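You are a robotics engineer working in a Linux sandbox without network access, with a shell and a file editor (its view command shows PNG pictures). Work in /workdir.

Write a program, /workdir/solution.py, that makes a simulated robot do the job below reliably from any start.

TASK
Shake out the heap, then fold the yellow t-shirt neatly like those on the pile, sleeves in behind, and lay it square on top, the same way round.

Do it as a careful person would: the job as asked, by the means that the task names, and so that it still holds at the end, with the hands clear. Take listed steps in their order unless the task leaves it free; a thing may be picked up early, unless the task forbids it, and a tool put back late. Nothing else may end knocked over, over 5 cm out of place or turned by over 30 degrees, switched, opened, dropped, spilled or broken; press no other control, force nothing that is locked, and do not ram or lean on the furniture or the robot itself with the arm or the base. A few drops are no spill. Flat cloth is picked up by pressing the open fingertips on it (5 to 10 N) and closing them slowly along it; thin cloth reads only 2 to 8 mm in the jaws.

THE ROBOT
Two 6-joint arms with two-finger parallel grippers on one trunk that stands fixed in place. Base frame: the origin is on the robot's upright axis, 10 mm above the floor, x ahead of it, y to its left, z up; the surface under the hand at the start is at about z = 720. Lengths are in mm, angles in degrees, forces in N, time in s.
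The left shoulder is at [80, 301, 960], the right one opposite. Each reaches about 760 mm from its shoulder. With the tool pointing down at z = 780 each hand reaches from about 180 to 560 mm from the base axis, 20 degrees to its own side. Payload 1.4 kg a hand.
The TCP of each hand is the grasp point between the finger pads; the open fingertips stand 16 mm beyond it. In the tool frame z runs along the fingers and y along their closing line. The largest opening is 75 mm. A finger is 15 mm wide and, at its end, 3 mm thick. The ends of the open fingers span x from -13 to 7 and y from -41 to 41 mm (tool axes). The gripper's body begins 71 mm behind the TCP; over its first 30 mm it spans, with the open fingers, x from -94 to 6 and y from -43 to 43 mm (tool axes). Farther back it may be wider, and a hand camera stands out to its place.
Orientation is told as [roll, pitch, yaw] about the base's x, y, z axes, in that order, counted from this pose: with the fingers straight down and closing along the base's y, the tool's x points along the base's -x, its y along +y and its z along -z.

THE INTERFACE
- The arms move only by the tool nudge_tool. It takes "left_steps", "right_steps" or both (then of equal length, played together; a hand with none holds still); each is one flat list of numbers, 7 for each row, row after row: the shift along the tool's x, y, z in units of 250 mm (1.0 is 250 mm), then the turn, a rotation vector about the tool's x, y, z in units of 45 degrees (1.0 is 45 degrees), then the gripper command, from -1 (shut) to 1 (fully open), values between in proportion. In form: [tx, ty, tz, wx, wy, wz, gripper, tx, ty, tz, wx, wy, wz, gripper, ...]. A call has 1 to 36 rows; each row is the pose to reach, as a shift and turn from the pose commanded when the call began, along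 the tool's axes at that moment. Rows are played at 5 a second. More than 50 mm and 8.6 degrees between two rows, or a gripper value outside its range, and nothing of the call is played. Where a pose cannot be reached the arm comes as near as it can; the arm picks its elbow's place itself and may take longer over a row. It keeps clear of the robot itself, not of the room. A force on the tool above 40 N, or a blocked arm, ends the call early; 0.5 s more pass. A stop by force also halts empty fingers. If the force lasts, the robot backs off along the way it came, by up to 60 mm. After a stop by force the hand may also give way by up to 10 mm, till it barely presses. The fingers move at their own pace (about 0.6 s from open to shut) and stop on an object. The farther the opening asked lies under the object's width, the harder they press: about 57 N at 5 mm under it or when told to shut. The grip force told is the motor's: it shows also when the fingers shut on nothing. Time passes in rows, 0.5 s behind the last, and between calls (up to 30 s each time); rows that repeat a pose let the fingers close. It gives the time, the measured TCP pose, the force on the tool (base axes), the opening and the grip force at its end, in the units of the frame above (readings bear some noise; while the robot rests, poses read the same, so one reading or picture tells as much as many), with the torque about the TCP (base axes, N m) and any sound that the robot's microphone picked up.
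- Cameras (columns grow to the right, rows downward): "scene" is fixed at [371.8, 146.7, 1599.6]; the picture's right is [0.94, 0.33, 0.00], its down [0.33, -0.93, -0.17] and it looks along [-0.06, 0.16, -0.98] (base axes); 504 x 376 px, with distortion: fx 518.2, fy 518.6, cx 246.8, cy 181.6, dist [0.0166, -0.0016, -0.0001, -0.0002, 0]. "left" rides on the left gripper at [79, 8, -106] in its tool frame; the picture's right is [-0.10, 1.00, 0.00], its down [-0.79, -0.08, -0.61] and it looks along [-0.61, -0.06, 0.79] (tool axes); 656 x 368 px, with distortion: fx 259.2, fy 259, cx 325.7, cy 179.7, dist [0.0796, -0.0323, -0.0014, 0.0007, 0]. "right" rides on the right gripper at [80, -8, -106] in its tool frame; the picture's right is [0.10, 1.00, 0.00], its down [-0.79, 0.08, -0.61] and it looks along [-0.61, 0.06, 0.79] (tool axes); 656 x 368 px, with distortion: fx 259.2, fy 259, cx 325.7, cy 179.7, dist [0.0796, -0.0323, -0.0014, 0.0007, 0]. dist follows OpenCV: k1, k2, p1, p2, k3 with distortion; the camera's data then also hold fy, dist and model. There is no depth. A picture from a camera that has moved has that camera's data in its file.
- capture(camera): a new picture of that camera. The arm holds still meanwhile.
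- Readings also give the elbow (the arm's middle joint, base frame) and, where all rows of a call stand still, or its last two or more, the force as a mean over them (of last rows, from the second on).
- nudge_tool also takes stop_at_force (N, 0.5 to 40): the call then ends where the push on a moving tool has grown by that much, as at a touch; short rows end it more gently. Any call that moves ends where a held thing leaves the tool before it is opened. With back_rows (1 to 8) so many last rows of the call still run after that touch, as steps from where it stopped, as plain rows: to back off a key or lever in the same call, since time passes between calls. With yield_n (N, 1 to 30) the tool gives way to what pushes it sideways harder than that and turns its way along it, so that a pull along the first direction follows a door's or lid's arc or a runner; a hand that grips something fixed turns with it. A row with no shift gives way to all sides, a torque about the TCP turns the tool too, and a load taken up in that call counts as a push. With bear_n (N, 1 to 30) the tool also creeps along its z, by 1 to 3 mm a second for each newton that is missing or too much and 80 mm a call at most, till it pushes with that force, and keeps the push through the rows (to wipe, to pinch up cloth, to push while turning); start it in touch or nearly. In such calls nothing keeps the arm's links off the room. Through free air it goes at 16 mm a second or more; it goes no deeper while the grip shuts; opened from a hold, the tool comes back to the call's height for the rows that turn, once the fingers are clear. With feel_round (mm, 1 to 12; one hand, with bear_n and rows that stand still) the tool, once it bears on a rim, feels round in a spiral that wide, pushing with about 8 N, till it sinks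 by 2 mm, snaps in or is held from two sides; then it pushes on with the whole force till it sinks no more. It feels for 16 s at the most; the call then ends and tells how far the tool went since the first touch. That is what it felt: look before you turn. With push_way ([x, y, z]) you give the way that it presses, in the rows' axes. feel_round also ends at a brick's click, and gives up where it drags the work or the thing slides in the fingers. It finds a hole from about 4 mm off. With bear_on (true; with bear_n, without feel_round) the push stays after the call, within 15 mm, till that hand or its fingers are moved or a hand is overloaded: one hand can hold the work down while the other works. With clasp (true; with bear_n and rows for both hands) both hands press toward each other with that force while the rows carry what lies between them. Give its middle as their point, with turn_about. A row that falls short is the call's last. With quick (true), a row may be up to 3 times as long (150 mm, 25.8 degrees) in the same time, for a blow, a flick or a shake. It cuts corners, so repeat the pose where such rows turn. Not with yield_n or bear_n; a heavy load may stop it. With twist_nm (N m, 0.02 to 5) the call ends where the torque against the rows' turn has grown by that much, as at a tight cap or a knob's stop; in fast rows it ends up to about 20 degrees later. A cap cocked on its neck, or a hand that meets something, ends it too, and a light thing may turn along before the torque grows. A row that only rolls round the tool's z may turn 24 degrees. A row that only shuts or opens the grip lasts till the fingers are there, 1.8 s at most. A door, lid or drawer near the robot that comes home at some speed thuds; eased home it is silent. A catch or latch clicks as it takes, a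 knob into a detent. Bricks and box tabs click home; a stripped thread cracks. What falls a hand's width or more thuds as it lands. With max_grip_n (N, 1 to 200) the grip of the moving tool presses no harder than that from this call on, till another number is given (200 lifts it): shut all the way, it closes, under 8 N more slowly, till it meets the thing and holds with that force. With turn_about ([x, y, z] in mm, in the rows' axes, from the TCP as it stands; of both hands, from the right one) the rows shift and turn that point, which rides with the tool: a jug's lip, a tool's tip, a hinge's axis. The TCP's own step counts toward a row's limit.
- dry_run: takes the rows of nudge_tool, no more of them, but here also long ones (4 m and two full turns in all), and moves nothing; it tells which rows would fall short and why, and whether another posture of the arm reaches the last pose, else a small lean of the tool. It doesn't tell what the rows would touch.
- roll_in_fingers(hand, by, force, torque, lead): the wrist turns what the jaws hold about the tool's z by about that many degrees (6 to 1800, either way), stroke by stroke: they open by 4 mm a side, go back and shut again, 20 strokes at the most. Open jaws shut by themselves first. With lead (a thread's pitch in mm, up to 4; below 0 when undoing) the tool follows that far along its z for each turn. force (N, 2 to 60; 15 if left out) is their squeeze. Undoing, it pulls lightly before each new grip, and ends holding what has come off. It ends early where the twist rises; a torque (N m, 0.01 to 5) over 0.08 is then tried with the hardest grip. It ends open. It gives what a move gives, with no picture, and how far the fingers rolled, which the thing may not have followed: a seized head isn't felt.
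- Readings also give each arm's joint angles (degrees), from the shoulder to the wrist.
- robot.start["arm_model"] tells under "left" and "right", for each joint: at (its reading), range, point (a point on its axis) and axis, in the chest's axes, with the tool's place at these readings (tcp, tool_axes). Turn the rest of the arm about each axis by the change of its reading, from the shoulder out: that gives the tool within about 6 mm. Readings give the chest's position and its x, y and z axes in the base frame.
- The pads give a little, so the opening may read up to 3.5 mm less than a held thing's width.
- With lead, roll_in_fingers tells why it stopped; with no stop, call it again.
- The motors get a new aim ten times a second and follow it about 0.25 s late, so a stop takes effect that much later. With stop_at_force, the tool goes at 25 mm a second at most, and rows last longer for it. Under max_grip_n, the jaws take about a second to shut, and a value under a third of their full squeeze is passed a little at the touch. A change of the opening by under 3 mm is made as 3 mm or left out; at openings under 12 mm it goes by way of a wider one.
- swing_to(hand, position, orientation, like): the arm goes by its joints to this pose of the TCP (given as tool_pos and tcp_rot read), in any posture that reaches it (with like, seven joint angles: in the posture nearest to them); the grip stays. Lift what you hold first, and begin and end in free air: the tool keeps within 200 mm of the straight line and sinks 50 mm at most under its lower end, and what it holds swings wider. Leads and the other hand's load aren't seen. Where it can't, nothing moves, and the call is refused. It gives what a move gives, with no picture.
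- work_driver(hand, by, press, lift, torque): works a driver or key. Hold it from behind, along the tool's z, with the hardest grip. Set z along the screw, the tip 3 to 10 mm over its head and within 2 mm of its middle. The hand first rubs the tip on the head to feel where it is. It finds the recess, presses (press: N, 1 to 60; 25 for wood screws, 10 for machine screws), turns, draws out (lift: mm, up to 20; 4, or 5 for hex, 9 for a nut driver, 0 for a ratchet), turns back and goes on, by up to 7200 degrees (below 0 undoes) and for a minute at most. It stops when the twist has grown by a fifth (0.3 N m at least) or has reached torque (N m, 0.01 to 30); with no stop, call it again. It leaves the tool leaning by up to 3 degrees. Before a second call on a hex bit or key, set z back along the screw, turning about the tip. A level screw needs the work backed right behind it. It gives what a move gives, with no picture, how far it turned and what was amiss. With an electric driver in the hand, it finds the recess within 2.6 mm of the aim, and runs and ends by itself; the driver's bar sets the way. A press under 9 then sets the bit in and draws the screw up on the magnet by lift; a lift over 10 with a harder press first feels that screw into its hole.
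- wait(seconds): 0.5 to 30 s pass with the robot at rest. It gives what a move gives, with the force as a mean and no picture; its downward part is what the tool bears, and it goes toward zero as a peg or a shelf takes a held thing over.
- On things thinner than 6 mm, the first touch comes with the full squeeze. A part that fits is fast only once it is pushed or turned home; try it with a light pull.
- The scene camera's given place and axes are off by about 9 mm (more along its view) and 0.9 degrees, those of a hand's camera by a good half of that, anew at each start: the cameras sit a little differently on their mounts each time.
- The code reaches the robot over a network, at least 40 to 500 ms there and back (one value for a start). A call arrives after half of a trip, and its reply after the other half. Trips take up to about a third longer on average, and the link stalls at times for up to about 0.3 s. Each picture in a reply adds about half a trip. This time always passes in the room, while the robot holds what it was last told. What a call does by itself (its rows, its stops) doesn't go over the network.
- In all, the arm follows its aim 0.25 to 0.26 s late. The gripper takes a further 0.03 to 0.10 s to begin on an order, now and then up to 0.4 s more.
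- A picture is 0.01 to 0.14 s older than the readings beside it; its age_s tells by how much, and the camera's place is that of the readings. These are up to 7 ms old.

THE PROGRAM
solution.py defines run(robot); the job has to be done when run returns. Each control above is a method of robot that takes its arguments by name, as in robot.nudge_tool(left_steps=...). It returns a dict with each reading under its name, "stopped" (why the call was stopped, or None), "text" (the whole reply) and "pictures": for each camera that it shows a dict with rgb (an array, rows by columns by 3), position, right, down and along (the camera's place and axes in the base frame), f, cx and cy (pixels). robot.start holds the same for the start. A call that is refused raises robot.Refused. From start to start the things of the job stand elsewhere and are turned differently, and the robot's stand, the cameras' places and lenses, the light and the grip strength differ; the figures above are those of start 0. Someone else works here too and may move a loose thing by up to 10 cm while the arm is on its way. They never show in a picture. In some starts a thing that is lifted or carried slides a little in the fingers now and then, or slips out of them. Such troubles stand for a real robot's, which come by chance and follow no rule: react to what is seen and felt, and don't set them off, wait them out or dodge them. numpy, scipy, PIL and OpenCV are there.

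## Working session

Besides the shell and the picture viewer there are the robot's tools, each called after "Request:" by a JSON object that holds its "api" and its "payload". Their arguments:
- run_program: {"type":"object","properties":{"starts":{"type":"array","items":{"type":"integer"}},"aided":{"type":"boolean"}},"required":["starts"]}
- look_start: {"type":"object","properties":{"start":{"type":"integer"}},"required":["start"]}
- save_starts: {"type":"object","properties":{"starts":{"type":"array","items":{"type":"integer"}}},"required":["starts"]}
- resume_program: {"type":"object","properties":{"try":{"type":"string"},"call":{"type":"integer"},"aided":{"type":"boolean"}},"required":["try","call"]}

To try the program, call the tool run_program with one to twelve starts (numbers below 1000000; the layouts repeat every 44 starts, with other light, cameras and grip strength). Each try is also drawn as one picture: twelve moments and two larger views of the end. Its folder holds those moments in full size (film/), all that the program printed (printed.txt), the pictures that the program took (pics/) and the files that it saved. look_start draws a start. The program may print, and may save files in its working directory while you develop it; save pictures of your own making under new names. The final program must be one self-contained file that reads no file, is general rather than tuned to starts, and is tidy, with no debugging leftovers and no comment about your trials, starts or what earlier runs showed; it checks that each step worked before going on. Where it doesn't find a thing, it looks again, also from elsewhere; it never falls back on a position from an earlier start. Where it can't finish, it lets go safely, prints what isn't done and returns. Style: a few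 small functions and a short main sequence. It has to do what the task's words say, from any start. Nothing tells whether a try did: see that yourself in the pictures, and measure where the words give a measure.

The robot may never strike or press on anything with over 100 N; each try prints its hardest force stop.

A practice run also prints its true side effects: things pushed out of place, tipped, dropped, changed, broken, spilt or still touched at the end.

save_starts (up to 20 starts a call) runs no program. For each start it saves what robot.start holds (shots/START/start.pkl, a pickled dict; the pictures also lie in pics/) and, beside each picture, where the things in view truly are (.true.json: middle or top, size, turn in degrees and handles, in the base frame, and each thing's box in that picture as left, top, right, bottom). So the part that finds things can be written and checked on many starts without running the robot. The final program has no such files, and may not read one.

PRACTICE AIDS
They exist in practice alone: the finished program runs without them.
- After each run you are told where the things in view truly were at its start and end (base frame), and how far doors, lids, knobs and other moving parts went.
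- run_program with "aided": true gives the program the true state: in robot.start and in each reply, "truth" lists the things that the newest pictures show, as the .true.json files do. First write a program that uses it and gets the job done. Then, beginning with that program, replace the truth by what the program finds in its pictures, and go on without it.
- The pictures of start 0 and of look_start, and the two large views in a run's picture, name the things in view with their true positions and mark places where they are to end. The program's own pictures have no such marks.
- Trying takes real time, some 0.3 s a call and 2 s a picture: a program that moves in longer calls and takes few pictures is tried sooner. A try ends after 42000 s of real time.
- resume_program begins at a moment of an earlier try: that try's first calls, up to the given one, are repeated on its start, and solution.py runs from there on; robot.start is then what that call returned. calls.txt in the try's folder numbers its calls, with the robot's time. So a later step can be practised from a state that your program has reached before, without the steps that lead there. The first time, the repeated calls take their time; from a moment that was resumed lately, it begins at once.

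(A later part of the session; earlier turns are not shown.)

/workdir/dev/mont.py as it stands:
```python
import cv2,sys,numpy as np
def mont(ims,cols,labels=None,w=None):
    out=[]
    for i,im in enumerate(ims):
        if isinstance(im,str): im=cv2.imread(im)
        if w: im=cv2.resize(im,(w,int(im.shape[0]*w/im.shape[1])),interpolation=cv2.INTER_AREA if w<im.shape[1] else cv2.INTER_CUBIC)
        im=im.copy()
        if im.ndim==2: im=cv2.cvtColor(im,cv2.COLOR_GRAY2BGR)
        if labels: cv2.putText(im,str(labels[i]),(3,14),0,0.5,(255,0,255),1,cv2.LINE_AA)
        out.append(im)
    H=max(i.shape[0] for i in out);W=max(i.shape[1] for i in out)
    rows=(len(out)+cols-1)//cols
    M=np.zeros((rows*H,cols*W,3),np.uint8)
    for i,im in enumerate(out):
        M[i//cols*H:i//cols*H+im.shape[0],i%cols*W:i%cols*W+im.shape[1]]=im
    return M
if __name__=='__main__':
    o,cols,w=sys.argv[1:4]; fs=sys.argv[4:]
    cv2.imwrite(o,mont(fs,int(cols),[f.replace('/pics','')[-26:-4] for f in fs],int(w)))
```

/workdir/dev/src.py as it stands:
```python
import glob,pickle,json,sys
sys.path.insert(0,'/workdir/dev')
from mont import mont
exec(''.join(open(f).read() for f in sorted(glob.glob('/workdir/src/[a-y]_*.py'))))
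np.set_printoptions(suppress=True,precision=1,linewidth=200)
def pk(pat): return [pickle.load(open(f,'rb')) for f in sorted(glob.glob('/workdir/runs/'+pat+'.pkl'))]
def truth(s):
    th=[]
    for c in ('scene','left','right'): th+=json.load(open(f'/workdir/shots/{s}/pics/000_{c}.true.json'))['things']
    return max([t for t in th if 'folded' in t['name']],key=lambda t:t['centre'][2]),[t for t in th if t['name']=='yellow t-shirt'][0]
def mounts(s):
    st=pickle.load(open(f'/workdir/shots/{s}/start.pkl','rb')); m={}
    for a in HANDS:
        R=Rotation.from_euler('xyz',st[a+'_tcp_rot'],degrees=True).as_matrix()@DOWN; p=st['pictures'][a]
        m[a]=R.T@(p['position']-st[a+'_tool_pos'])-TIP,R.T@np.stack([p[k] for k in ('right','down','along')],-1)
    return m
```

```bash
cd /workdir && cat src/c_rig.py src/d_calibrate.py
```

```text
# ---------------------------------------------------------------- the robot

class Rig:
    """Both arms and their cameras, with the errors of their readings taken out.

    A hand's state is: at (x, y), h (of its lowest point over the table), yaw, lean, roll, spin, grip (opening) and press (N).
    """

    def __init__(self, robot):
        self.robot, self.reading = robot, robot.start
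        self.table = 730.0
        self.error = {hand: np.zeros(len(LIKELY_ERROR)) for hand in HANDS}
        self.state, self.command, self.mount = {hand: dict(grip=OPEN) for hand in HANDS}, {}, {}
        for hand in HANDS:
            tip, axes = self.read_pose(hand)
            picture = robot.start["pictures"][hand]
            lens = np.stack([picture[k] for k in ("right", "down", "along")], -1)
            self.mount[hand] = axes.T @ (picture["position"] - tip), axes.T @ lens
        self.take_bearings()
        self.read_state()

    def read_pose(self, hand):
        axes = Rotation.from_euler("xyz", self.reading[hand + "_tcp_rot"], degrees=True).as_matrix() @ DOWN
        return self.reading[hand + "_tool_pos"] + axes @ TIP, axes

    def true_pose(self, hand):
        tip, axes = pose_for(hand, joints_for(hand, *self.read_pose(hand)) + self.error[hand][JOINTS])
        return tip + self.error[hand][BASE], axes

    def read_state(self):
        for hand in HANDS:
            tip, axes = self.true_pose(hand)
            yaw, pitch, roll = Rotation.from_matrix(axes @ DOWN).as_euler("ZYX", degrees=True)
            self.state[hand] = dict(at=tip[:2], h=tip[2] - self.table, yaw=yaw, lean=-pitch, roll=roll, spin=0,
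                                    grip=self.state[hand]["grip"], press=0)

    def take_bearings(self):
        """Make the poses now read the commanded ones."""
        for hand in HANDS:
            self.command[hand] = self.read_pose(hand)
            with suppress(self.robot.Refused):
                self.robot.swing_to(hand=hand, position=list(self.reading[hand + "_tool_pos"]),
                                    orientation=list(self.reading[hand + "_tcp_rot"]),
                                    like=list(self.reading[hand + "_joint angles"]))

    def aim(self, hand, state):
        """The joint angles to command for a state, turning and leaning the hand where it must; or None."""
        error, spin = self.error[hand], 0
        tip = np.append(state["at"], self.table + state["h"]) - error[BASE]
        for _ in range(3):
            wrist = (joints_for(hand, tip, tool_axes(state["yaw"], state["lean"], state["roll"], spin)) - error[JOINTS])[5]
            spin += np.clip(state["spin"] - spin, JOINT_MIN[5] + 3 - wrist, JOINT_MAX[5] - 3 - wrist)
        options = tool_axes(state["yaw"] + EVASIONS[:, 0], state["lean"] + EVASIONS[:, 1], state["roll"], spin)
        tips = tip + np.outer(abs(options[:, 2, :2]) @ [FINGER_HALF, state["grip"] / 2], [0, 0, 1])
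        joints = joints_for(hand, tips, options) - error[JOINTS]
        usable = within_range(joints)
        for part in (tips + options @ LENS, tips + options @ MOTOR):
            usable &= (abs(part) > TRUNK).any(-1) & (part[:, 2] > self.table + 38)
        if not usable.any():
            return None
        joints = joints[usable.argmax()]
        links = [SHOULDER_OUT, UPPER_ARM * heading(joints[1])[1], FOREARM * heading(joints[1] + joints[2])[1]]
        levers = length(state["at"] - ARM_BASE[hand]) - np.cumsum(links)
        joints[1:4] += np.degrees(state["press"] * levers / JOINT_STIFFNESS)
        return joints

    def way_to(self, hand, start, goal, count):
        """Evenly spaced joint angles and openings from one state to another: straight if possible."""
        states = [{key: value + (goal[key] - value) * k / count for key, value in start.items()} for k in range(1, count + 1)]
        aims = {k: joints for k, state in enumerate(states, 1) if (joints := self.aim(hand, state)) is not None}
        if count not in aims:
            raise Failed(f"{np.round(goal['at'])} is out of the {hand} hand's reach")
        return [np.append(aims[min(n for n in aims if n >= k)], state["grip"]) for k, state in enumerate(states, 1)]

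    def move(self, ways, quick=False, step=None):
        """Take each hand through its list of waypoints; a waypoint names what changes. Quick moves go by the joints."""
        step, turn = step or (110 if quick else 45), 24 if quick else 8
        state = dict(self.state)
        rows = {hand: [np.append(joints_for(hand, *self.command[hand]), state[hand]["grip"])] for hand in ways}
        for points in zip(*ways.values()):
            goals = {hand: {key: np.asarray(point.get(key, value), float) for key, value in state[hand].items()}
                     for hand, point in zip(ways, points)}
            count = max(point.get("rows", 1) for point in points)
            for hand in () if quick else ways:
                count = max(count, steps_between(hand, rows[hand][-1], *self.way_to(hand, state[hand], goals[hand], 1), step, turn))
            for aims in zip(*[self.way_to(hand, state[hand], goals[hand], count) for hand in ways]):
                parts = max(steps_between(hand, rows[hand][-1], aim, max(step, 48), turn) for hand, aim in zip(ways, aims))
                for hand, aim in zip(ways, aims):
                    rows[hand] += list(np.linspace(rows[hand][-1], aim, parts + 1)[1:])
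            state.update(goals)
        self.state = state
        for first in range(1, len(rows[hand]), 36):
            self.play({hand: [(*pose_for(hand, row[:6]), row[6]) for row in rows[hand][first:first + 36]] for hand in ways}, quick)

    def play(self, rows, quick):
        steps = {}
        for hand, poses in rows.items():
            tip0, axes0 = self.command[hand]
            steps[hand + "_steps"] = [float(value) for tip, axes, grip in poses for value in (
                *axes0.T @ (tip - axes @ TIP - tip0 + axes0 @ TIP) / 250,
                *Rotation.from_matrix(axes0.T @ axes).as_rotvec(degrees=True) / 45,
                np.clip(2 * grip / OPEN - 1, -1, 1))]
            self.command[hand] = poses[-1][:2]
        try:
            self.reading = self.robot.nudge_tool(quick=quick, **steps)
            trouble = self.reading["stopped"] or next((key for key in self.reading if "out of reach" in key), None)
        except self.robot.Refused as refusal:
            trouble = str(refusal)
        if trouble:
            short = max(length(self.read_pose(hand)[0] - self.command[hand][0]) for hand in rows)
            self.take_bearings()
            if self.reading.get("stopped") or short > 20:
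                self.read_state()
                raise Failed(trouble)

    def camera(self, picture, error):
        """The true place and axes of the camera that took a picture."""
        offset, lens = self.mount[picture["hand"]]
        tip, axes = pose_for(picture["hand"], picture["joints"] + error[JOINTS])
        turn = Rotation.from_rotvec(error[LENS_TURN], degrees=True).as_matrix()
        return tip + error[BASE] + axes @ (offset + error[LENS_SHIFT]), axes @ turn @ lens

    def look(self, hand, **where):
        """Take a picture with a hand's camera from a waypoint."""
        self.move({hand: [{"grip": OPEN, "roll": 0, "spin": 0, "press": 0, **where}, {}]}, quick=True)
        return self.picture(hand)

    def picture(self, hand):
        picture = dict(self.robot.capture(camera=hand)["pictures"][hand], hand=hand)
        picture.update(place=picture["position"], axes=np.stack([picture[k] for k in ("right", "down", "along")], -1))
        offset, lens = self.mount[hand]
        axes = picture["axes"] @ lens.T
        tip = picture["place"] - axes @ offset
        picture.update(joints=joints_for(hand, tip, axes), free=clear_of_gripper(picture, tip, axes))
        picture["place"], picture["axes"] = self.camera(picture, self.error[hand])
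        return picture

    def park(self, *hands):
        self.move({hand: [dict(h=max(self.state[hand]["h"], 160), press=0, roll=0), dict(PARK[hand], spin=0, grip=OPEN)]
                   for hand in hands}, quick=True)

    def holds(self, hand, least=0.7):
        return self.reading[hand + "_gripper_width"] > least


# ---------------------------------------------------------------- getting to know the place

def find_print(rig):
    """Where the print of the pile's top shirt is."""
    pictures = []
    for y, yaw in ((-20, 0), (-200, 0), (-120, -30), (60, 10)):
        pictures.append(rig.look(RIGHT, at=(275, y), h=250, yaw=yaw, lean=-5))
        view = TopView(pictures[-1:], rig.table + 40)
        for patch in view.garments():
            spot, strength = view.printed(patch)
            print('patch', patch.sum() * 4, spot, strength)  # DEV
            if strength > 0.2 and view.seen[length(view.xy - spot) < 45].all():
                return np.append(spot, rig.table + 40), pictures[-1]
    raise Failed("the pile is not to be seen")


def viewpoints(rig, hand, mark):
    """Widely differing waypoints from which a hand's camera sees the mark."""
    options = np.array(list(product(range(-100, 101, 10), range(-20, 41, 10), range(-30, 31, 15),
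                                    range(-36, 37, 12), (240, 300, 360))), float)
    turn, lean, roll, aside, distance = options.T
    yaw = bearing(mark[:2] - ARM_BASE[hand]) + turn
    axes = tool_axes(yaw, lean, roll)
    ray = np.stack(np.broadcast_arrays(-0.36, np.tan(np.radians(aside)), 1), -1)
    lens = mark - np.einsum("nij,nj->ni", axes, ray * (distance / length(ray))[:, None])
    tip = lens - axes @ LENS
    usable = (within_range(joints_for(hand, tip, axes)) & within_range(joints_for(hand, tip + [0, 0, FINGER_HALF], axes))
              & (tip[:, 0] > 235) & (lens[:, 0] > 210) & (tip[:, 2] > mark[2] + 110) & (lens[:, 2] > mark[2] + 0.65 * distance))
    for wish_turn, wish in product((-90, 0, 90), ((-20, 0, -36, 240), (30, 0, -36, 360), (30, 0, 36, 240), (-20, 0, 36, 360))):
        k = np.argmin(length((options - [wish_turn, *wish]) / [10, 15, 40, 12, 80]) + 1e3 * ~usable)
        yield dict(at=tip[k, :2], h=tip[k, 2] - rig.table, yaw=yaw[k], lean=lean[k], roll=roll[k])


def sight(picture, pattern, mark):
    """The pixel at which a picture shows the pattern that lies near the mark, or None."""
    view = TopView([picture], mark[2], mark[:2] - 120, mark[:2] + 120, 1.0)
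    if not view.cloth.any():
        return None
    view.rgb[~view.seen] = np.median(view.rgb[view.cloth], 0)
    match = cv2.matchTemplate(view.rgb, pattern, cv2.TM_CCOEFF_NORMED)
    middle = view.xy[np.unravel_index(match.argmax(), match.shape)] + (np.array(pattern.shape[:2]) - 1) / 2
    if match.max() < 0.7 or not view.seen[length(view.xy - middle) < 18].all():
        return None
    return project(picture, picture["place"], picture["axes"], np.append(middle, mark[2]))


def calibrate(rig):
    """Find the errors of joints and camera mounts by watching the pile's print from many sides."""
    rig.park(LEFT)
    mark, picture = find_print(rig)
    pattern = TopView([picture], mark[2], mark[:2] - 30, mark[:2] + 30.5, 1.0).rgb
    sightings = []
    for hand in (RIGHT, LEFT):
        pictures = [rig.look(hand, **where) for where in viewpoints(rig, hand, mark)]
        found = [(picture, pixel) for picture in pictures if (pixel := sight(picture, pattern, mark)) is not None]
        rig.park(hand)
        print(hand, 'found', len(found))  # DEV
        if len(found) < 7:
            raise Failed("the pile's print was lost from view")
        sightings += found

    def misfit(x):
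        errors = dict(zip(HANDS, np.split(x[3:], 2)))
        off = [project(picture, *rig.camera(picture, errors[picture["hand"]]), mark + x[:3]) - pixel for picture, pixel in sightings]
        return np.concatenate([np.ravel(off) / 0.7, x[3:] / np.tile(LIKELY_ERROR, 2)])

    fit = least_squares(misfit, np.zeros(3 + 2 * len(LIKELY_ERROR)), loss="soft_l1", f_scale=2)
    print('fit', np.abs(fit.fun[:-30]).mean().round(2), *np.split(fit.x[3:], 2), mark + fit.x[:3])  # DEV
    if np.abs(fit.fun[:2 * len(sightings)]).mean() > 2:
        raise Failed("the pile did not lie still")
    rig.error = dict(zip(HANDS, np.split(fit.x[3:], 2)))
    rig.read_state()
    return mark + fit.x[:3]


def touch(rig, hand, spot, above):
    """The height at which the fingertips, coming down from above, meet the table."""
    over = dict(at=spot, yaw=bearing(spot - ARM_BASE[hand]), lean=0, roll=0, grip=35, h=170)
    rig.move({hand: [over, dict(h=above + 15)]}, quick=True)
    for h in np.arange(above, above - 120, -7.0):
        rig.move({hand: [dict(h=h)]})
        tip, axes = rig.true_pose(hand)
        reached = tip[2] - FINGER_HALF * abs(axes[2, 0]) - rig.table
        if reached - h > 13:
            rig.move({hand: [dict(h=170)]}, quick=True)
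            return reached
    raise Failed("the table was not found")


def look_down(rig, hand, direction):
    """A picture, from high up, of the band of table that runs in this direction from the arm's base."""
    side = -1 if hand == LEFT else 1
    turn = dict(yaw=direction + 85 * side, lean=-16, roll=-28 * side)
    tip = np.append(ARM_BASE[hand] + 345 * heading(direction), 453) - tool_axes(**turn) @ LENS
    return rig.look(hand, at=tip[:2], h=tip[2], **turn)


def survey(rig, hand, near, height, ignore=None):
    """The garment nearest to a point, looked at from above until all of its outline has been seen."""
    first = bearing(near - ARM_BASE[hand])
    directions = [d for d in first + 18 * np.array([0.5, -0.5, 1.5, -1.5, 2.5, -2.5, 3.5, -3.5, 4.5, -4.5]) if abs(d) < 64]
    pictures = [look_down(rig, hand, directions.pop(0))]
    while directions:
        pictures.append(look_down(rig, hand, directions.pop(0)))
        view = TopView(pictures, rig.table + height)
        patches = view.garments(ignore)
        if patches:
            patch = min(patches, key=lambda p: length(view.xy[p] - near).min())
            hidden = view.xy[ndimage.binary_dilation(patch, iterations=5) & ~view.seen & (view.xy[..., 0] > TRUNK[0])]
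            if len(hidden) < 10:
                return Garment(view, patch)
            directions.sort(key=lambda d: abs(d - bearing(hidden[0] - ARM_BASE[hand])))
    raise Failed("the garment could not be seen whole")


def find_pile(rig, near, height):
    """The top shirt of the pile as a box that points toward its collar."""
    pile = survey(rig, RIGHT, near, height)
    return pile.box(bearing(pile.points.mean(0) - pile.mark))


def bare_spot(wish, shirt, pile):
    """The spot nearest to the wished one where nothing lies on the table."""
    spots = np.array(list(product(range(250, 460, 10), range(0, 650, 10))), float)
    free = (length(spots[:, None] - shirt.points[::20]).min(1) > 55) & ~pile.covers(spots, 70)
    return spots[np.argmin(length(spots - wish) + 1e4 * ~free)]


def prepare(rig):
    """Calibrate the arms, feel for the table, and find the pile and the heap."""
    mark = persist(3, calibrate, rig)
    pile = find_pile(rig, mark[:2], mark[2] - rig.table - 8)
    rig.park(RIGHT)
    heap = survey(rig, LEFT, WORK_MIDDLE, 4, pile)
    table = touch(rig, LEFT, bare_spot((430, 550), heap, pile), mark[2] - rig.table - 20)
    rig.park(LEFT)
    rig.error[RIGHT][BASE][2] += table - touch(rig, RIGHT, bare_spot((260, 220), heap, pile), table + 14)
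    rig.table += table
    rig.read_state()
    rig.park(RIGHT)
    return pile, mark[2] - rig.table
```

```bash
cd /workdir && cat src/e_spread.py
```

```text
# ---------------------------------------------------------------- handling cloth

def pinch(rig, grips, opening, force, clear=70, sweep=0, least=0.7):
    """Pick up cloth at each hand's waypoint; where too little is caught, try again farther in.

    With sweep, the hand starts so far outward and comes in as it closes, to take an edge through all its layers.
    """
    def inward(grip, by):
        return grip["at"] + by * heading(grip["inward"])

    rig.move({hand: [READY[hand], {**grip, "at": inward(grip, -sweep), "h": clear, "grip": opening}, dict(h=45)]
              for hand, grip in grips.items()}, quick=True)
    for farther in (0, 8, 16):
        rig.move({hand: [dict(at=inward(grip, farther - sweep), h=30, grip=opening, rows=3), dict(h=12), dict(h=1, rows=2),
                         dict(press=force, rows=3), dict(at=inward(grip, farther), grip=0, press=1.3 * force, rows=5),
                         dict(press=force, rows=2), dict(h=12, press=0)] for hand, grip in grips.items()})
        grips = {hand: grip for hand, grip in grips.items() if not rig.holds(hand, least)}
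        if not grips:
            return
        opening, force = opening + 5, force + 1
    raise Failed("the cloth was not caught")


def carry(rig, ways, **how):
    """Move with cloth in the hands and make sure that it is still there."""
    rig.move(ways, **how)
    if not all(rig.holds(hand) for hand in ways):
        raise Failed("the cloth slipped out")


def abreast(span, way, yaw=None):
    """Waypoints for both hands side by side, from the right hand's (x, y, h, lean)."""
    return {LEFT: [dict(at=(x, y + span), h=h, yaw=20, lean=lean) for x, y, h, lean in way],
            RIGHT: [dict(at=(x, y), h=h, yaw=yaw or bearing((x, y) - ARM_BASE[RIGHT]), lean=lean) for x, y, h, lean in way]}


def let_go(rig, hands, away):
    rig.move({hand: [dict(grip=35, h=rig.state[hand]["h"] + 2, rows=2),
                     dict(at=rig.state[hand]["at"] + away, h=rig.state[hand]["h"] + 20),
                     dict(h=rig.state[hand]["h"] + 60)] for hand in hands})


def grip_at(hand, spot, inward, lean=20):
    return dict(at=spot, inward=inward, yaw=bearing(spot - ARM_BASE[hand]), lean=lean)


def can_pick(rig, hand, spot, pile):
    """Whether a hand reaches a spot on the table with its camera clear of the table and the pile."""
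    joints = rig.aim(hand, dict(grip_at(hand, spot, 0), h=0, roll=0, spin=0, grip=0, press=0))
    if joints is None or spot[0] < 225:
        return False
    tip, axes = pose_for(hand, joints)
    lens = tip + axes @ LENS
    return lens[2] - rig.table > (68 if pile.covers(lens[:2], 35) else 42)


def hand_over(rig, grip, spot):
    """Take a corner with the left hand and lay it where the right hand can take it."""
    pinch(rig, {LEFT: dict(grip, yaw=bearing(grip["at"] - ARM_BASE[LEFT]), lean=0)}, 28, 4, clear=150)
    high = np.clip(length(grip["at"] - spot) / 3, 20, 130)
    carry(rig, {LEFT: [dict(at=(grip["at"] + spot) / 2, h=high), dict(at=spot, h=14, yaw=0, lean=0)]})
    let_go(rig, [LEFT], (0, 0))


def set_down(rig):
    """Lower whatever the hands hold, let it go and move them aside."""
    holding = [hand for hand in HANDS if rig.state[hand]["grip"] < 10 and rig.holds(hand)]
    aloft = any(rig.state[hand]["h"] > 150 for hand in holding)
    with suppress(Failed):
        if aloft and len(holding) == 2:
            lay_away(rig, length(rig.state[LEFT]["at"] - rig.state[RIGHT]["at"]))
        elif aloft:
            hand, spot = (LEFT, WORK_MIDDLE) if LEFT in holding else (RIGHT, HANDOVER + [0, 50])
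            rig.park(RIGHT if hand == LEFT else LEFT)
            rig.move({hand: [dict(grip_at(hand, spot, 0, 40), roll=0, spin=0), dict(h=70)]})
    with suppress(Failed):
        rig.move({hand: [dict(grip=50, press=0, rows=4)] for hand in HANDS})
    for hand in HANDS:
        with suppress(Failed):
            rig.park(hand)


# ---------------------------------------------------------------- spreading the shirt

def ends(shirt):
    """Grips for the two corners that lie farthest apart: the one nearer to the right arm comes first."""
    hull = cv2.convexHull(shirt.outline.astype(np.float32))[:, 0]
    a, b = np.unravel_index(length(hull[:, None] - hull).argmax(), (len(hull),) * 2)
    near, far = sorted(hull[[a, b]], key=lambda p: length(p - ARM_BASE[RIGHT]))
    along = bearing(far - near)
    return (grip_at(RIGHT, shirt.farthest(along + 180, 12), along),
            grip_at(LEFT, shirt.farthest(along, 12), along + 180))


def lay_away(rig, span):
    """Lower the hanging shirt onto the table so that its lower end comes to lie near the robot."""
    carry(rig, abreast(span, [(250, 185, 400, 50), (245, 185, 310, 40), (385, 210, 160, 42), (515, 236, 70, 45)]), step=38)


def shake_out(rig, right, left):
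    """Lift the shirt by its cuffs, stretch it, shake it and lay it down."""
    pinch(rig, {LEFT: left, RIGHT: right}, 28, 4, 150)
    carry(rig, {hand: [dict(h=150, lean=42)] + way for hand, way in abreast(CUFF_SPAN - 100, [(420, 180, 430, 60)]).items()})
    carry(rig, abreast(CUFF_SPAN, [(420, 180, 430, 60)]), step=25)
    carry(rig, abreast(CUFF_SPAN, [(480, 180, 480, 72), (380, 180, 400, 52)] * 3 + [(420, 180, 430, 60)]), quick=True, step=140)
    lay_away(rig, CUFF_SPAN)
    let_go(rig, HANDS, (0, 0))


def swap_cuffs(rig, shirt, pile):
    """Lay the left cuff in front of the right one; gives grips with which each hand takes the other's cuff."""
    hand_over(rig, grip_at(LEFT, shirt.farthest(70, 12), -110), HANDOVER)
    shirt = survey(rig, LEFT, HANDOVER + [80, 80], 4, pile)
    return (grip_at(RIGHT, shirt.farthest(-120, 12, length(shirt.points - HANDOVER) < 65), 60, 28),
            grip_at(LEFT, shirt.farthest(-60, 12, shirt.points[:, 0] > HANDOVER[0] + 80), 120))


def fling(rig, right, left):
    """Take the shirt by the corners of its hem and fling it out flat."""
    pinch(rig, {LEFT: left, RIGHT: right}, 36, 4.5)
    span = length(rig.state[LEFT]["at"] - rig.state[RIGHT]["at"]) + 5
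    carry(rig, abreast(span, [(370, 255, 250, 50), (260, 265, 490, 75)], 58))
    carry(rig, abreast(span, [(388, 255, 480, 80), (515, 242, 485, 86), (517, 242, 490, 86), (512, 242, 361, 75), (480, 250, 233, 60),
                              (432, 262, 123, 45), (362, 272, 54, 35), (295, 280, 20, 30), (270, 282, 10, 28)], 58), quick=True, step=147)
    let_go(rig, HANDS, (-20, 0))


def spread_step(rig, shirt, pile):
    """Do what brings the shirt nearer to lying flat on its face, hem toward the robot."""
    right, left = grip_at(RIGHT, shirt.farthest(-135, 20), 45), grip_at(LEFT, shirt.farthest(135, 20), -45)
    hem = left["at"] - right["at"]
    opened = shirt.area > 80000 and 235 < length(hem) < 310 and abs(bearing(hem) - 90) < 25
    print('opened', opened, round(length(hem)), round(bearing(hem)), right["at"])  # DEV
    if not opened:
        right, left = ends(shirt)
    if opened and shirt.face_up:
        shake_out(rig, *swap_cuffs(rig, shirt, pile))
    elif not can_pick(rig, RIGHT, right["at"], pile):
        spot = next((spot for spot in np.linspace(right["at"], HANDOVER, 20) if can_pick(rig, RIGHT, spot, pile)), HANDOVER)
        hand_over(rig, right, spot + 25 * heading(bearing(HANDOVER - right["at"])))
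    elif opened:
        fling(rig, right, dict(left, yaw=20, lean=0))
    else:
        shake_out(rig, right, left)


def spread(rig, pile):
    """Work on the shirt until it lies flat on its face."""
    near = WORK_MIDDLE
    for _ in range(7):
        rig.park(RIGHT)
        shirt = survey(rig, LEFT, near, 4, pile)
        near = shirt.points.mean(0)
        place, overlap = shirt.as_spread()
        print('spread', place.middle, round(place.direction), round(overlap, 3))  # DEV
        checkpoint(rig, 'spread')  # DEV
        if overlap > 0.87 and not shirt.face_up and abs(place.direction) < 25:
            return shirt
        try:
            spread_step(rig, shirt, pile)
        except Failed as failure:
            print("starting afresh:", failure)
            set_down(rig)
    raise Failed("the shirt could not be spread out")
```

```bash
cd /workdir && cat src/f_fold.py; cat dev/main.py; cat dev/mk2.sh; cat dev/hooks.py; cat dev/sum.sh
```

```text
# ---------------------------------------------------------------- folding

def slide(rig, start, end, yaw, turn=0, h=6, opening=OPEN):
    """Bear on the cloth with the left hand, and shift and turn it on the table."""
    rig.move({LEFT: [dict(at=start, h=110, yaw=yaw, lean=0, roll=0, spin=0, grip=opening), dict(h=55)]}, quick=True)
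    rig.move({LEFT: [dict(h=h + 12), dict(h=h, press=2, rows=3), dict(at=end, yaw=yaw + turn), {},
                     dict(h=h + 20, press=0, rows=2), dict(h=100)]}, step=25)


def turn_in(rig, place, start, end, high, low, lean):
    """Take the edge of the cloth and lay it over sideways, in an arc so high and ending so low."""
    side = np.sign(place.local(start)[1])
    inward = -side * place.axes[1]
    roll = next((r for r in range(45, 0, -5) if length(end + inward * (45 + 182 * heading(r)[1]) - ARM_BASE[LEFT]) < 560), 0)
    print('turn in', start, place.local(start), place.local(end), roll)  # DEV
    pinch(rig, {LEFT: dict(at=start, inward=bearing(inward), yaw=place.direction, lean=lean, roll=-8 * side)}, 44, 3, 110, sweep=10)
    carry(rig, {LEFT: [dict(at=start + (end - start) * (1 - heading(t)[0]) / 2, h=8 + (low - 4) * t / 180 + high * heading(t)[1],
                            lean=lean * (1 - t / 180), roll=side * min(roll, t / 3)) for t in range(30, 181, 30)]}, step=30)
    rig.move({LEFT: [dict(at=end + 3 * inward, h=low, grip=16, rows=3), dict(at=end + 45 * inward, h=low + 10, rows=3), dict(h=100)]})


def fold_sides(rig, shirt, pile):
    """Fold both sides and their sleeves onto the back, narrower at the hem, which is to lie hidden."""
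    place, _ = shirt.as_spread()
    print('place', place.middle, place.direction, _)  # DEV
    for side in (-1, 1):
        for first, last, u, v, wider, high, low, lean in ((50, 60, 55, 154, -25, 52, 16, 0), (230, 390, 305, 220, 8, 75, 22, 18)):
            along = place.local(shirt.points)[:, 0]
            start = shirt.farthest(place.direction + 90 * side, 17, (along > first) & (along < last))
            reach = min(v, abs(place.local(start)[1]) + 55)
            turn_in(rig, place, start, place.at(u, 2 * CREEP + side * (pile.size[1] + wider - reach)), high, low, lean)
            shirt = survey(rig, LEFT, place.at(210, 0), 6, pile)
    return shirt


def draw_near(rig, shirt, pile):
    """Slide the strip to where both hands reach its hem; bearing on it off its middle turns it as well."""
    goal = Box((485, 298), 5)
    for _ in range(6):
        strip = shirt.box(0)
        print('strip', strip.middle, round(strip.direction), strip.size)  # DEV
        shift, turn = strip.local(goal.middle), goal.direction - strip.direction
        if (abs(shift) < [22, 14]).all() and abs(turn) < 5:
            return shirt, strip
        u = np.clip(SHIRT_LENGTH ** 2 / 12 * np.radians(turn) / shift[1], -130, 100) - 25
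        slide(rig, strip.at(u, 0), goal.at(u, 0), strip.direction + 90, turn)
        shirt = survey(rig, LEFT, goal.middle, 8, pile)
    raise Failed("the shirt could not be drawn near")


def astride(box, span, way):
    """Waypoints for the hands at both sides of a box, leaning toward each other, from (u, h, lean, flip).

    flip turns what they hold forward over its end.
    """
    return {hand: [dict(at=box.at(u, side * span / 2), h=h, yaw=box.direction - 90 * side, lean=lean, roll=0,
                        spin=90 + side * flip) for u, h, lean, flip in way] for hand, side in ((LEFT, 1), (RIGHT, -1))}


def take_by_sides(rig, garment, box, inset, opening, least):
    """Take both side edges so far from the box's near end; gives the place between the hands and their distance."""
    u, v = box.local(garment.points).T
    edges = v[abs(u + box.size[0] / 2 - inset) < 6]
    held, span = Box(box.at(inset - box.size[0] / 2, (edges.max() + edges.min()) / 2), box.direction), np.ptp(edges) - 2 * BITE
    grips = {hand: dict(point, inward=point["yaw"]) for hand, (point,) in astride(held, span, [(0, 0, 8, 0)]).items()}
    pinch(rig, grips, opening, 4, 130, BITE + 16 - opening / 2, least)
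    return held, span


def find_collar(rig, foot, width):
    """Where the collar end of the strip lies, while its hem is held up over the foot."""
    view = TopView([rig.picture(LEFT)], rig.table + 8, foot.middle - [0, 170], foot.middle + [400, 170])
    patches = [patch for patch in view.garments() if patch[length(view.xy - foot.at(120, 0)) < 40].any()]
    if not patches:
        raise Failed("the collar is not to be seen")
    part = Garment(view, patches[0])
    end = foot.local(part.farthest(foot.direction, 6))[0] + 6
    shape = np.array([(0, width / 2), (np.interp(width / 2, *HALF_SHIRT[:-4:-1].T[::-1]), width / 2), *HALF_SHIRT[-2:]])
    collar, _ = part.fit(shape - [SHIRT_LENGTH, 0], Box(foot.at(end, 0), foot.direction), foot.local(part.outline)[:, 0] > end - 110)
    keep(rig, part, polys=[[collar.at(u - SHIRT_LENGTH, k * v) for k in (1, -1) for u, v in shape[::k]]]); print('collar', collar.middle, collar.direction)  # DEV
    return collar


def fold_across(rig, shirt, strip):
    """Lift the hem, which draws the strip nearer, and lay it over onto the shoulders."""
    hem, span = take_by_sides(rig, shirt, strip, 20, 66, 2.5)
    foot = Box(hem.at(245 - hem.middle[0], 0), hem.direction)
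    carry(rig, astride(foot, span, [(50, 70, 35, 35), (25, 150, 40, 65), (0, 230, 45, 90), (0, 232, 45, 90)]), step=22)
    collar = find_collar(rig, foot, strip.size[1])
    collar.middle = collar.at(0, 15)
    carry(rig, astride(collar, span, [(-222, 185, 45, 110), (-175, 125, 45, 135), (-122, 62, 45, 165),
                                      (-92, 36, 45, 180), (-77, 32, 45, 180)]), step=30)
    draw_away(rig)


def draw_away(rig):
    """Open both hands and draw them off sideways, which flattens the edges that they held."""
    outward = {hand: -heading(state["yaw"]) for hand, state in rig.state.items()}
    rig.move({hand: [dict(at=state["at"] + out * outward[hand], h=state["h"] + up, grip=20, rows=rows)
                     for out, up, rows in ((2, -6, 3), (40, 10, 3), (55, 75, 1))] for hand, state in rig.state.items()})


def at_side(box, u, v, h, tilt, **more):
    """A waypoint at a box's side, the jaws closing across it and their tips tilted toward its middle line."""
    return dict(at=box.at(u, v), h=h, yaw=box.direction, lean=0, roll=-np.sign(v) * tilt, **more)


def side_edges(garment, box, u):
    along, across = box.local(garment.points).T
    return {LEFT: across[abs(along - u) < 8].max(), RIGHT: across[abs(along - u) < 8].min()}


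def scoop(rig, box, u, edges, bite, least):
    """Take side edges through all their layers: one finger pins the cloth while the other slides under it."""
    def stance(edge, grip, **more):
        tilt = np.degrees(np.arcsin(14 / max(grip, 27)))
        return at_side(box, u, edge - np.sign(edge) * (bite + grip * (0.25 - heading(tilt)[0] / 2)), tilt=tilt, grip=grip, **more)

    rig.move({hand: [READY[hand], stance(edge, OPEN, h=130), dict(h=55)] for hand, edge in edges.items()}, quick=True)
    for bite in (bite, bite + 8, bite + 16):
        rig.move({hand: [stance(edge, OPEN, h=40, rows=3), dict(h=12), dict(h=1, rows=2), dict(press=5, rows=3),
                         *[stance(edge, grip, h=1, rows=2) for grip in (55, 38, 25, 14, 0, 0)], dict(h=12, press=0)]
                  for hand, edge in edges.items()})
        edges = {hand: edge for hand, edge in edges.items() if not rig.holds(hand, least)}
        if not edges:
            return
    raise Failed("not all layers were caught")


def turn_over(rig, shirt, packet):
    """Lift the packet's right edge, draw it toward the right arm and turn it face up like a page."""
    left, right = side_edges(shirt, packet, BALANCE).values()
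    scoop(rig, packet, BALANCE, {LEFT: right}, 40, 5.5)
    held = packet.local(rig.state[LEFT]["at"])[1]
    page, hinge = left - held - 12, Box((350, 205), 0)
    carry(rig, {LEFT: [dict(at=packet.at(BALANCE, held + 5), h=0.5 * page, roll=40)] + [
        dict(at=hinge.at(0, v * page), h=h * page, yaw=0, roll=roll) for v, h, roll in (
            (-0.7, 0.85, 30), (-0.4, 1, 20), (-0.1, 1, 5), (0.25, 0.9, -20), (0.65, 0.55, -50), (0.92, 0.22, -65), (1.05, 0.1, -65))]}, step=22)
    rig.move({LEFT: [dict(at=hinge.at(0, 1.05 * page + out), h=h, grip=45, rows=4) for out, h in ((3, 4), (55, 14), (65, 100))]})


def lay_on_pile(rig, shirt, packet, pile, top):
    """Lift the packet by the middle of both sides and set it on the pile."""
    scoop(rig, packet, BALANCE, side_edges(shirt, packet, BALANCE), 40, 5.5)
    held = {hand: packet.local(rig.state[hand]["at"])[1] for hand in HANDS}

    def way(box, points, **more):
        return {hand: [at_side(box, BALANCE, v + np.sign(v) * out, h, 45, **more) for out, h in points] for hand, v in held.items()}

    carry(rig, way(packet, [(6, 50), (4, top + 95)]), step=18)
    carry(rig, way(pile, [(4, top + 95)]), step=22)
    carry(rig, way(pile, [(10, top + 30), (12, top + 10)]), step=15)
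    rig.move(way(pile, [(15, top + 2), (60, top + 12), (70, top + 90)], grip=45, rows=4))
def stage(rig, name, pile, top):
    rig.pb = (pile.middle, pile.direction, pile.size); rig.ph = top; checkpoint(rig, name); TAG[0] = name
def main(robot, at=None):
    order = ['spread', 'sides', 'near', 'across', 'flip', 'lay']
    if at:
        rig = resume(robot, *at[:2]); pile = Box(*rig.pb); top = rig.ph; order = order[order.index(at[2]):order.index(at[3]) + 1]; TAG[0] = 'was'
        if at[2] != 'spread': shirt = survey(rig, LEFT, np.array([420, 340]), 18 if at[2] in ('flip', 'lay') else 6, pile); strip = shirt.box(0)
    else:
        rig = Rig(robot); pile, top = prepare(rig); print('pile', pile.middle, pile.direction, pile.size, top)
    for name in order:
        stage(rig, name, pile, top)
        if name == 'spread': shirt = spread(rig, pile)
        if name == 'sides': shirt = fold_sides(rig, shirt, pile)
        if name == 'near': shirt, strip = draw_near(rig, shirt, pile)
        if name == 'across': fold_across(rig, shirt, strip); rig.park(RIGHT)
        if name == 'flip': turn_over(rig, shirt, shirt.box(0))
        if name in ('across', 'flip'): shirt = survey(rig, LEFT, np.array([360, 300]), 18, pile); b = shirt.box(0); print('BOX', name, b.middle, round(b.direction), b.size)
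        if name == 'lay':
            rig.park(LEFT); TAG[0] = 'pile'; pile = find_pile(rig, pile.middle, top - 8); print('pile', pile.middle, pile.direction, pile.size); TAG[0] = 'lay'
            lay_on_pile(rig, shirt, shirt.box(0), pile, top); rig.park(LEFT); stage(rig, 'end', pile, top)
            g = keep(rig, _survey(rig, RIGHT, pile.middle, top + 22), polys=[corners(pile)]); b = g.box(pile.direction)
            print('END', pile.local(b.middle), round(b.direction - pile.direction), b.size - pile.size); rig.park(RIGHT)
            if robot.shirt: truth_in(rig)
#!/bin/bash
cd /workdir; (cat src/[a-y]_*.py dev/hooks.py -) > solution.py; python3 -m py_compile solution.py

# ======== DEV HOOKS
import builtins, json, pickle, time, traceback, glob
np.set_printoptions(suppress=True, precision=1, linewidth=200)
def print(*a):
    with open('log.txt', 'a') as f: builtins.print(*a, file=f)
class Spy:
    def __init__(s, robot, n=0):
        s.r = robot; s.start = robot.start; s.Refused = robot.Refused; s.n = n; s.t0 = time.time(); s.shirt = None; s.pile = None; s.rig = None; s.t = 0
    def __getattr__(s, name):
        def call(**kw):
            s.n += 1
            r = getattr(s.r, name)(**kw)
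            for t in r.get('truth', []):
                if name == 'capture' and t['name'] == 'yellow t-shirt': s.shirt = t; s.own = np.array(t['own_corners'] + [t['neck']])
                if t['name'].startswith('folded') and (s.pile is None or t['centre'][2] >= s.pile['centre'][2] - 5): s.pile = t
            if name == 'nudge_tool' and s.rig:
                rig = s.rig; rig.reading = r; o = f"[{s.n} t={r['time_s']:.0f} w={time.time()-s.t0:.0f}]"
                for a in HANDS:
                    if a + '_steps' in kw:
                        p, R = rig.true_pose(a)
                        o += f" {a[0].upper()} {(p-[0,0,rig.table]).round().astype(int)} l{np.degrees(np.arctan2(-R[2,0],-R[2,2])):.0f} e{(rig.read_pose(a)[0]-rig.command[a][0]).round().astype(int)} g{r[a+'_gripper_width']}"
                print(o, r['stopped'] or '', *[l for l in r['text'].split('\n') if 'out of reach' in l or 'sound' in l])
            return r
        return call
_look = Rig.picture
def save(rig, p, name):
    s = rig.robot; f = f'{s.n:03d}_{name}'
    cv2.imwrite(f + '.png', p['rgb'][:, :, ::-1])
    d = {k: v for k, v in p.items() if k not in ('rgb', 'free')}
    if 'place' in p: d.update(position=p['place'], right=p['axes'][:, 0], down=p['axes'][:, 1], along=p['axes'][:, 2]); pickle.dump(dict(p, zt=rig.table, shirt=s.shirt, pile=s.pile), open(f + '.pkl', 'wb'))
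    json.dump({**{k: (v.tolist() if isinstance(v, np.ndarray) else v) for k, v in d.items()}, 'shirt': s.shirt, 'zt': float(rig.table)}, open(f + '.json', 'w'))
def look(self, hand, **where):
    p = _look(self, hand, **where); save(self, p, TAG[0] + '_' + hand); return p
Rig.picture = look
TAG = ['cal']
def snap(rig, name='f'):
    save(rig, rig.robot.capture(camera='scene')['pictures']['scene'], name + '_scene')
    s = rig.robot
    if s.shirt: print(f'[{s.n}] own', s.own.astype(int).tolist(), 'open', s.shirt['lies_open'], 'top', round(s.shirt['top_z'] - rig.table))
def checkpoint(rig, name):
    s = rig.robot; pickle.dump({k: v for k, v in vars(rig).items() if k != 'robot'}, open(f'rig{s.n}.pk', 'wb')); print('CHECKPOINT', name, s.n)
def resume(robot, run, n):
    rig = Rig.__new__(Rig); vars(rig).update(pickle.load(open(f'/workdir/runs/{run}/rig{n}.pk', 'rb'))); rig.robot = robot; robot.n = n; robot.rig = rig; [v.setdefault('spin', 0) for v in rig.state.values()]; return rig
_init = Rig.__init__
def init(self, robot): robot.rig = self; _init(self, robot)
Rig.__init__ = init
def run(robot):
    try: main(Spy(robot))
    except Exception: print(traceback.format_exc()); builtins.print('CRASH')
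_survey = survey
def survey(rig, hand, near, height, ignore=None):
    return keep(rig, _survey(rig, hand, near, height, ignore))
def keep(rig, g, **more):
    s = rig.robot
    v = g.view; im = v.rgb.astype(np.uint8)
    pickle.dump(dict(rgb=im, seen=v.seen, patch=g.patch, low=v.low, cell=v.cell, shirt=s.shirt, pile=s.pile, **more), open(f'{s.n:03d}_{TAG[0]}.top', 'wb'))
    print(f'[{s.n}] survey {TAG[0]} area {g.area:.0f} print {v.printed(g.patch)[1]:.3f}', (s.own[:, :2].astype(int).tolist(), s.shirt['lies_open'], round(s.shirt['top_z'] - rig.table)) if s.shirt else '')
    return g
def hands(rig, which=HANDS):
    for a in which: im = rig.robot.capture(camera=a)['pictures'][a]['rgb'][70:270, 200:460, ::-1]; cv2.imwrite(f'{rig.robot.n:03d}_{a[0]}.hand.png', im)
def corners(b): return [b.at(i * b.size[0] / 2, j * b.size[1] / 2) for i, j in ((-1, -1), (-1, 1), (1, 1), (1, -1))]
def variant(first):
    import os
    return max(int(d[:3]) for d in os.listdir('/workdir/runs') if os.path.exists(f'/workdir/runs/{d}/film.png')) + 1 - first
def truth_in(rig):
    s, p = rig.robot.shirt, rig.robot.pile; b = Box(p['centre'][:2], p['yaw'] + 90)
    print('TRUE corners', b.local(np.array(s['corners'])[:, :2]).astype(int).tolist(), 'own', np.c_[b.local(rig.robot.own[:, :2]), rig.robot.own[:, 2] - p['foot_top_z'][1]].astype(int).tolist(), 'top', s['top_z'] - p['foot_top_z'][1], s['lies_open'])
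#!/bin/bash
cd /workdir; date +%d-%H:%M; for d in $(ls -d runs/$1* | sort -t t -k3 -n); do echo "${d#runs/}: $(grep -h -E "${2:-^spread|CHECK|BOX|END|Failed|afresh|Error}" $d/log.txt | grep -v raise | sed -e 's/CHECKPOINT //' -e 's/<run_path>.//' | cut -c1-${W:-70} | tr -s ' ' | tr '\n' ';')"; done
```

```bash
cd /workdir && cat dev/grid.py dev/face.py dev/fake.py; ls runs | tail -15; python3 dev/grid.py 081 spread:-1,sides:-1,across:-1,flip:-1,end:-1 3 260 260 6
```

```text
# grid.py run(s) tag[:idx],tag[:idx].. k halfx halfy  -> one row per tag, one column per start
import sys,glob,pickle,cv2,numpy as np; sys.path.insert(0,'/workdir/dev')
from show import draw
from mont import mont
runs,tags,k,hx,hy=sys.argv[1:6]; k,hx,hy=float(k),float(hx),float(hy)
ds=sorted(sum([glob.glob(f'/workdir/runs/{r}'+('' if 'start' in r else '*')) for r in runs.split(',')],[]),key=lambda d:(d.split('/')[-1][:3],int(d.split('start')[-1])))
ds=[d for d in ds if glob.glob(f"{d}/*_{tags.split(',')[0].split(':')[0]}.top")]
ims=[];lab=[]
for tag in tags.split(','):
    tag,i=(tag+':-1').split(':')[:2]
    for d in ds:
        fs=sorted(glob.glob(f'{d}/*_{tag}.top'))
        try:
            t=pickle.load(open(fs[int(i)],'rb')); a,b=np.nonzero(t['patch']); c=t['low']+t['cell']*np.array([a.min()+a.max(),b.min()+b.max()])/2
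            ims.append(draw(t,[c[0]-hx,c[0]+hx-.01,c[1]-hy,c[1]+hy-.01],k))
        except IndexError: ims.append(np.zeros((8,8,3),np.uint8))
        lab.append(d.split('/')[-1].replace('_start','/')+' '+tag)
cv2.imwrite('/workdir/view/a.png',mont(ims,int(sys.argv[6]) if len(sys.argv)>6 else len(ds),lab))
import glob,pickle,numpy as np,cv2
from scipy import ndimage
def cases(runs):
  for r in runs:
    for f in sorted(glob.glob(f'runs/{r}*/*.top')):
        t=pickle.load(open(f,'rb')); s=t.get('shirt')
        if not s or t['patch'].sum()*4<85000: continue
        o=np.array(s['own_corners'])[:,:2]; hem=o[1]-o[0]; up=(o[2]+o[3]-o[0]-o[1])/2
        if np.linalg.norm(hem)<230 or up[0]<120: continue
        yield f,t,hem[1]<0
def feats(t):
    patch=t['patch']; red,green,blue=cv2.split(cv2.GaussianBlur(t['rgb'].astype('f'),(0,0),.5)+8)
    inner=ndimage.binary_erosion(ndimage.binary_closing(patch,iterations=10),iterations=2)
    gr=(green/red)/np.median((green/red)[patch]); bg=blue/green-np.median((blue/green)[patch]); dark=green/np.median(green[patch])
    B=lambda m,s=6: cv2.GaussianBlur(np.float32(m&inner),(0,0),s)
    return [np.minimum(B(gr<.9),B(bg>.25)).max(), B(gr<.9).max(), B(gr<.86).max(), B((gr<.92)&(bg>.1)).max(), B((gr<.95)&(bg>.1)&(dark<.6)).max(),B((gr<.95)&(bg>.1)&(dark<.55)).max(), B((gr<.92)&(dark<.6)).max()]
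if __name__=='__main__':
    R={True:[],False:[]}
    for f,t,up in cases(['035','059','081']): R[bool(up)].append((f,feats(t)))
    np.set_printoptions(precision=3,suppress=True,linewidth=200)
    for f,v in R[True]: print('UP',f[5:],np.array(v))
    D=np.array([v for f,v in R[False]]); print(len(D)); print(np.sort(D,0)[-4:]); print([R[False][i][0][5:20] for i in D.argmax(0)])
"""kinematic stand-in: python3 dev/fake.py <<E code using rig E"""
import sys,io,contextlib; sys.path.insert(0,'/workdir/dev')
import colfit as CF
exec(open('/workdir/dev/src.py').read())
BALLS=np.load('/workdir/dev/balls.npy')
class Fake:
    class Refused(Exception): pass
    def __init__(s,n=2):
        s.start=pickle.load(open(f'/workdir/shots/{n}/start.pkl','rb')); s.r=dict(s.start); s.m=mounts(n); s.verbose=1; s.t=0
    def pose(s,a):
        R=Rotation.from_euler('xyz',s.r[a+'_tcp_rot'],degrees=True).as_matrix()@DOWN; return np.array(s.r[a+'_tool_pos']),R
    def swing_to(s,**k): return s.r
    def capture(s,camera):
        p,R=s.pose(camera); o,C=s.m[camera]; C=R@C
        return {'pictures':{camera:dict(s.start['pictures'][camera],position=p+R@(TIP+o),right=C[:,0],down=C[:,1],along=C[:,2])}}
    def nudge_tool(s,quick=False,**k):
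        P0={a:s.pose(a) for a in HANDS}; G=[]; low=[]; near=[]; ln={a:[] for a in HANDS}
        for i in range(len(next(iter(k.values())))//7):
            for a in HANDS:
                if a+'_steps' in k:
                    r=np.array(k[a+'_steps'][7*i:7*i+7]); p,R=P0[a]; p=p+R@r[:3]*250; R=R@Rotation.from_rotvec(r[3:6]*45,degrees=True).as_matrix(); q,Q=s.pose(a)
                    assert length(p-q)<(150 if quick else 50) and np.degrees(Rotation.from_matrix(Q.T@R).magnitude())<(25.8 if quick else 8.6)
                    s.r[a+'_tool_pos']=p; s.r[a+'_tcp_rot']=Rotation.from_matrix(R@DOWN).as_euler('xyz',degrees=True); s.r[a+'_gripper_width']=max(7,(r[6]+1)*37.5)
                    c=p+R@(TIP+LENS); low.append(c[2]-730); near.append(min(c[0],p[0]-23) if abs(p[1])<520 and min(c[2],p[2])<900 else 999); ln[a].append(-Rotation.from_matrix(R@DOWN).as_euler('ZYX',degrees=True)[1])
            P=[s.pose(a) for a in HANDS]
            G.append(CF.gap(BALLS,np.array([[np.vstack([p+R@TIP,R.T,CF.chain(a,p+R@TIP,R)]) for a,(p,R) in zip(HANDS,P)]]))[0])
        s.t+=.2*len(G)+.7
        if s.verbose or min(G)<15 or min(near)<192 or min(low)<35: print(f'rows {len(G)} gap {min(G):.0f}@{np.argmin(G)} camh {min(low):.0f} camx {min(near):.0f}',*[f'{a[0]} {s.pose(a)[0].round()} lean {min(v):.0f}..{max(v):.0f}' for a,v in ln.items() if v])
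        return s.r
robot=Fake(); rig=Rig(robot)
if __name__=='__main__': exec(sys.stdin.read())
078_start7
079_start7
080_start7
081_start0
081_start1
081_start10
081_start12
081_start13
081_start16
081_start18
081_start2
081_start3
081_start5
081_start7
081_start9
```

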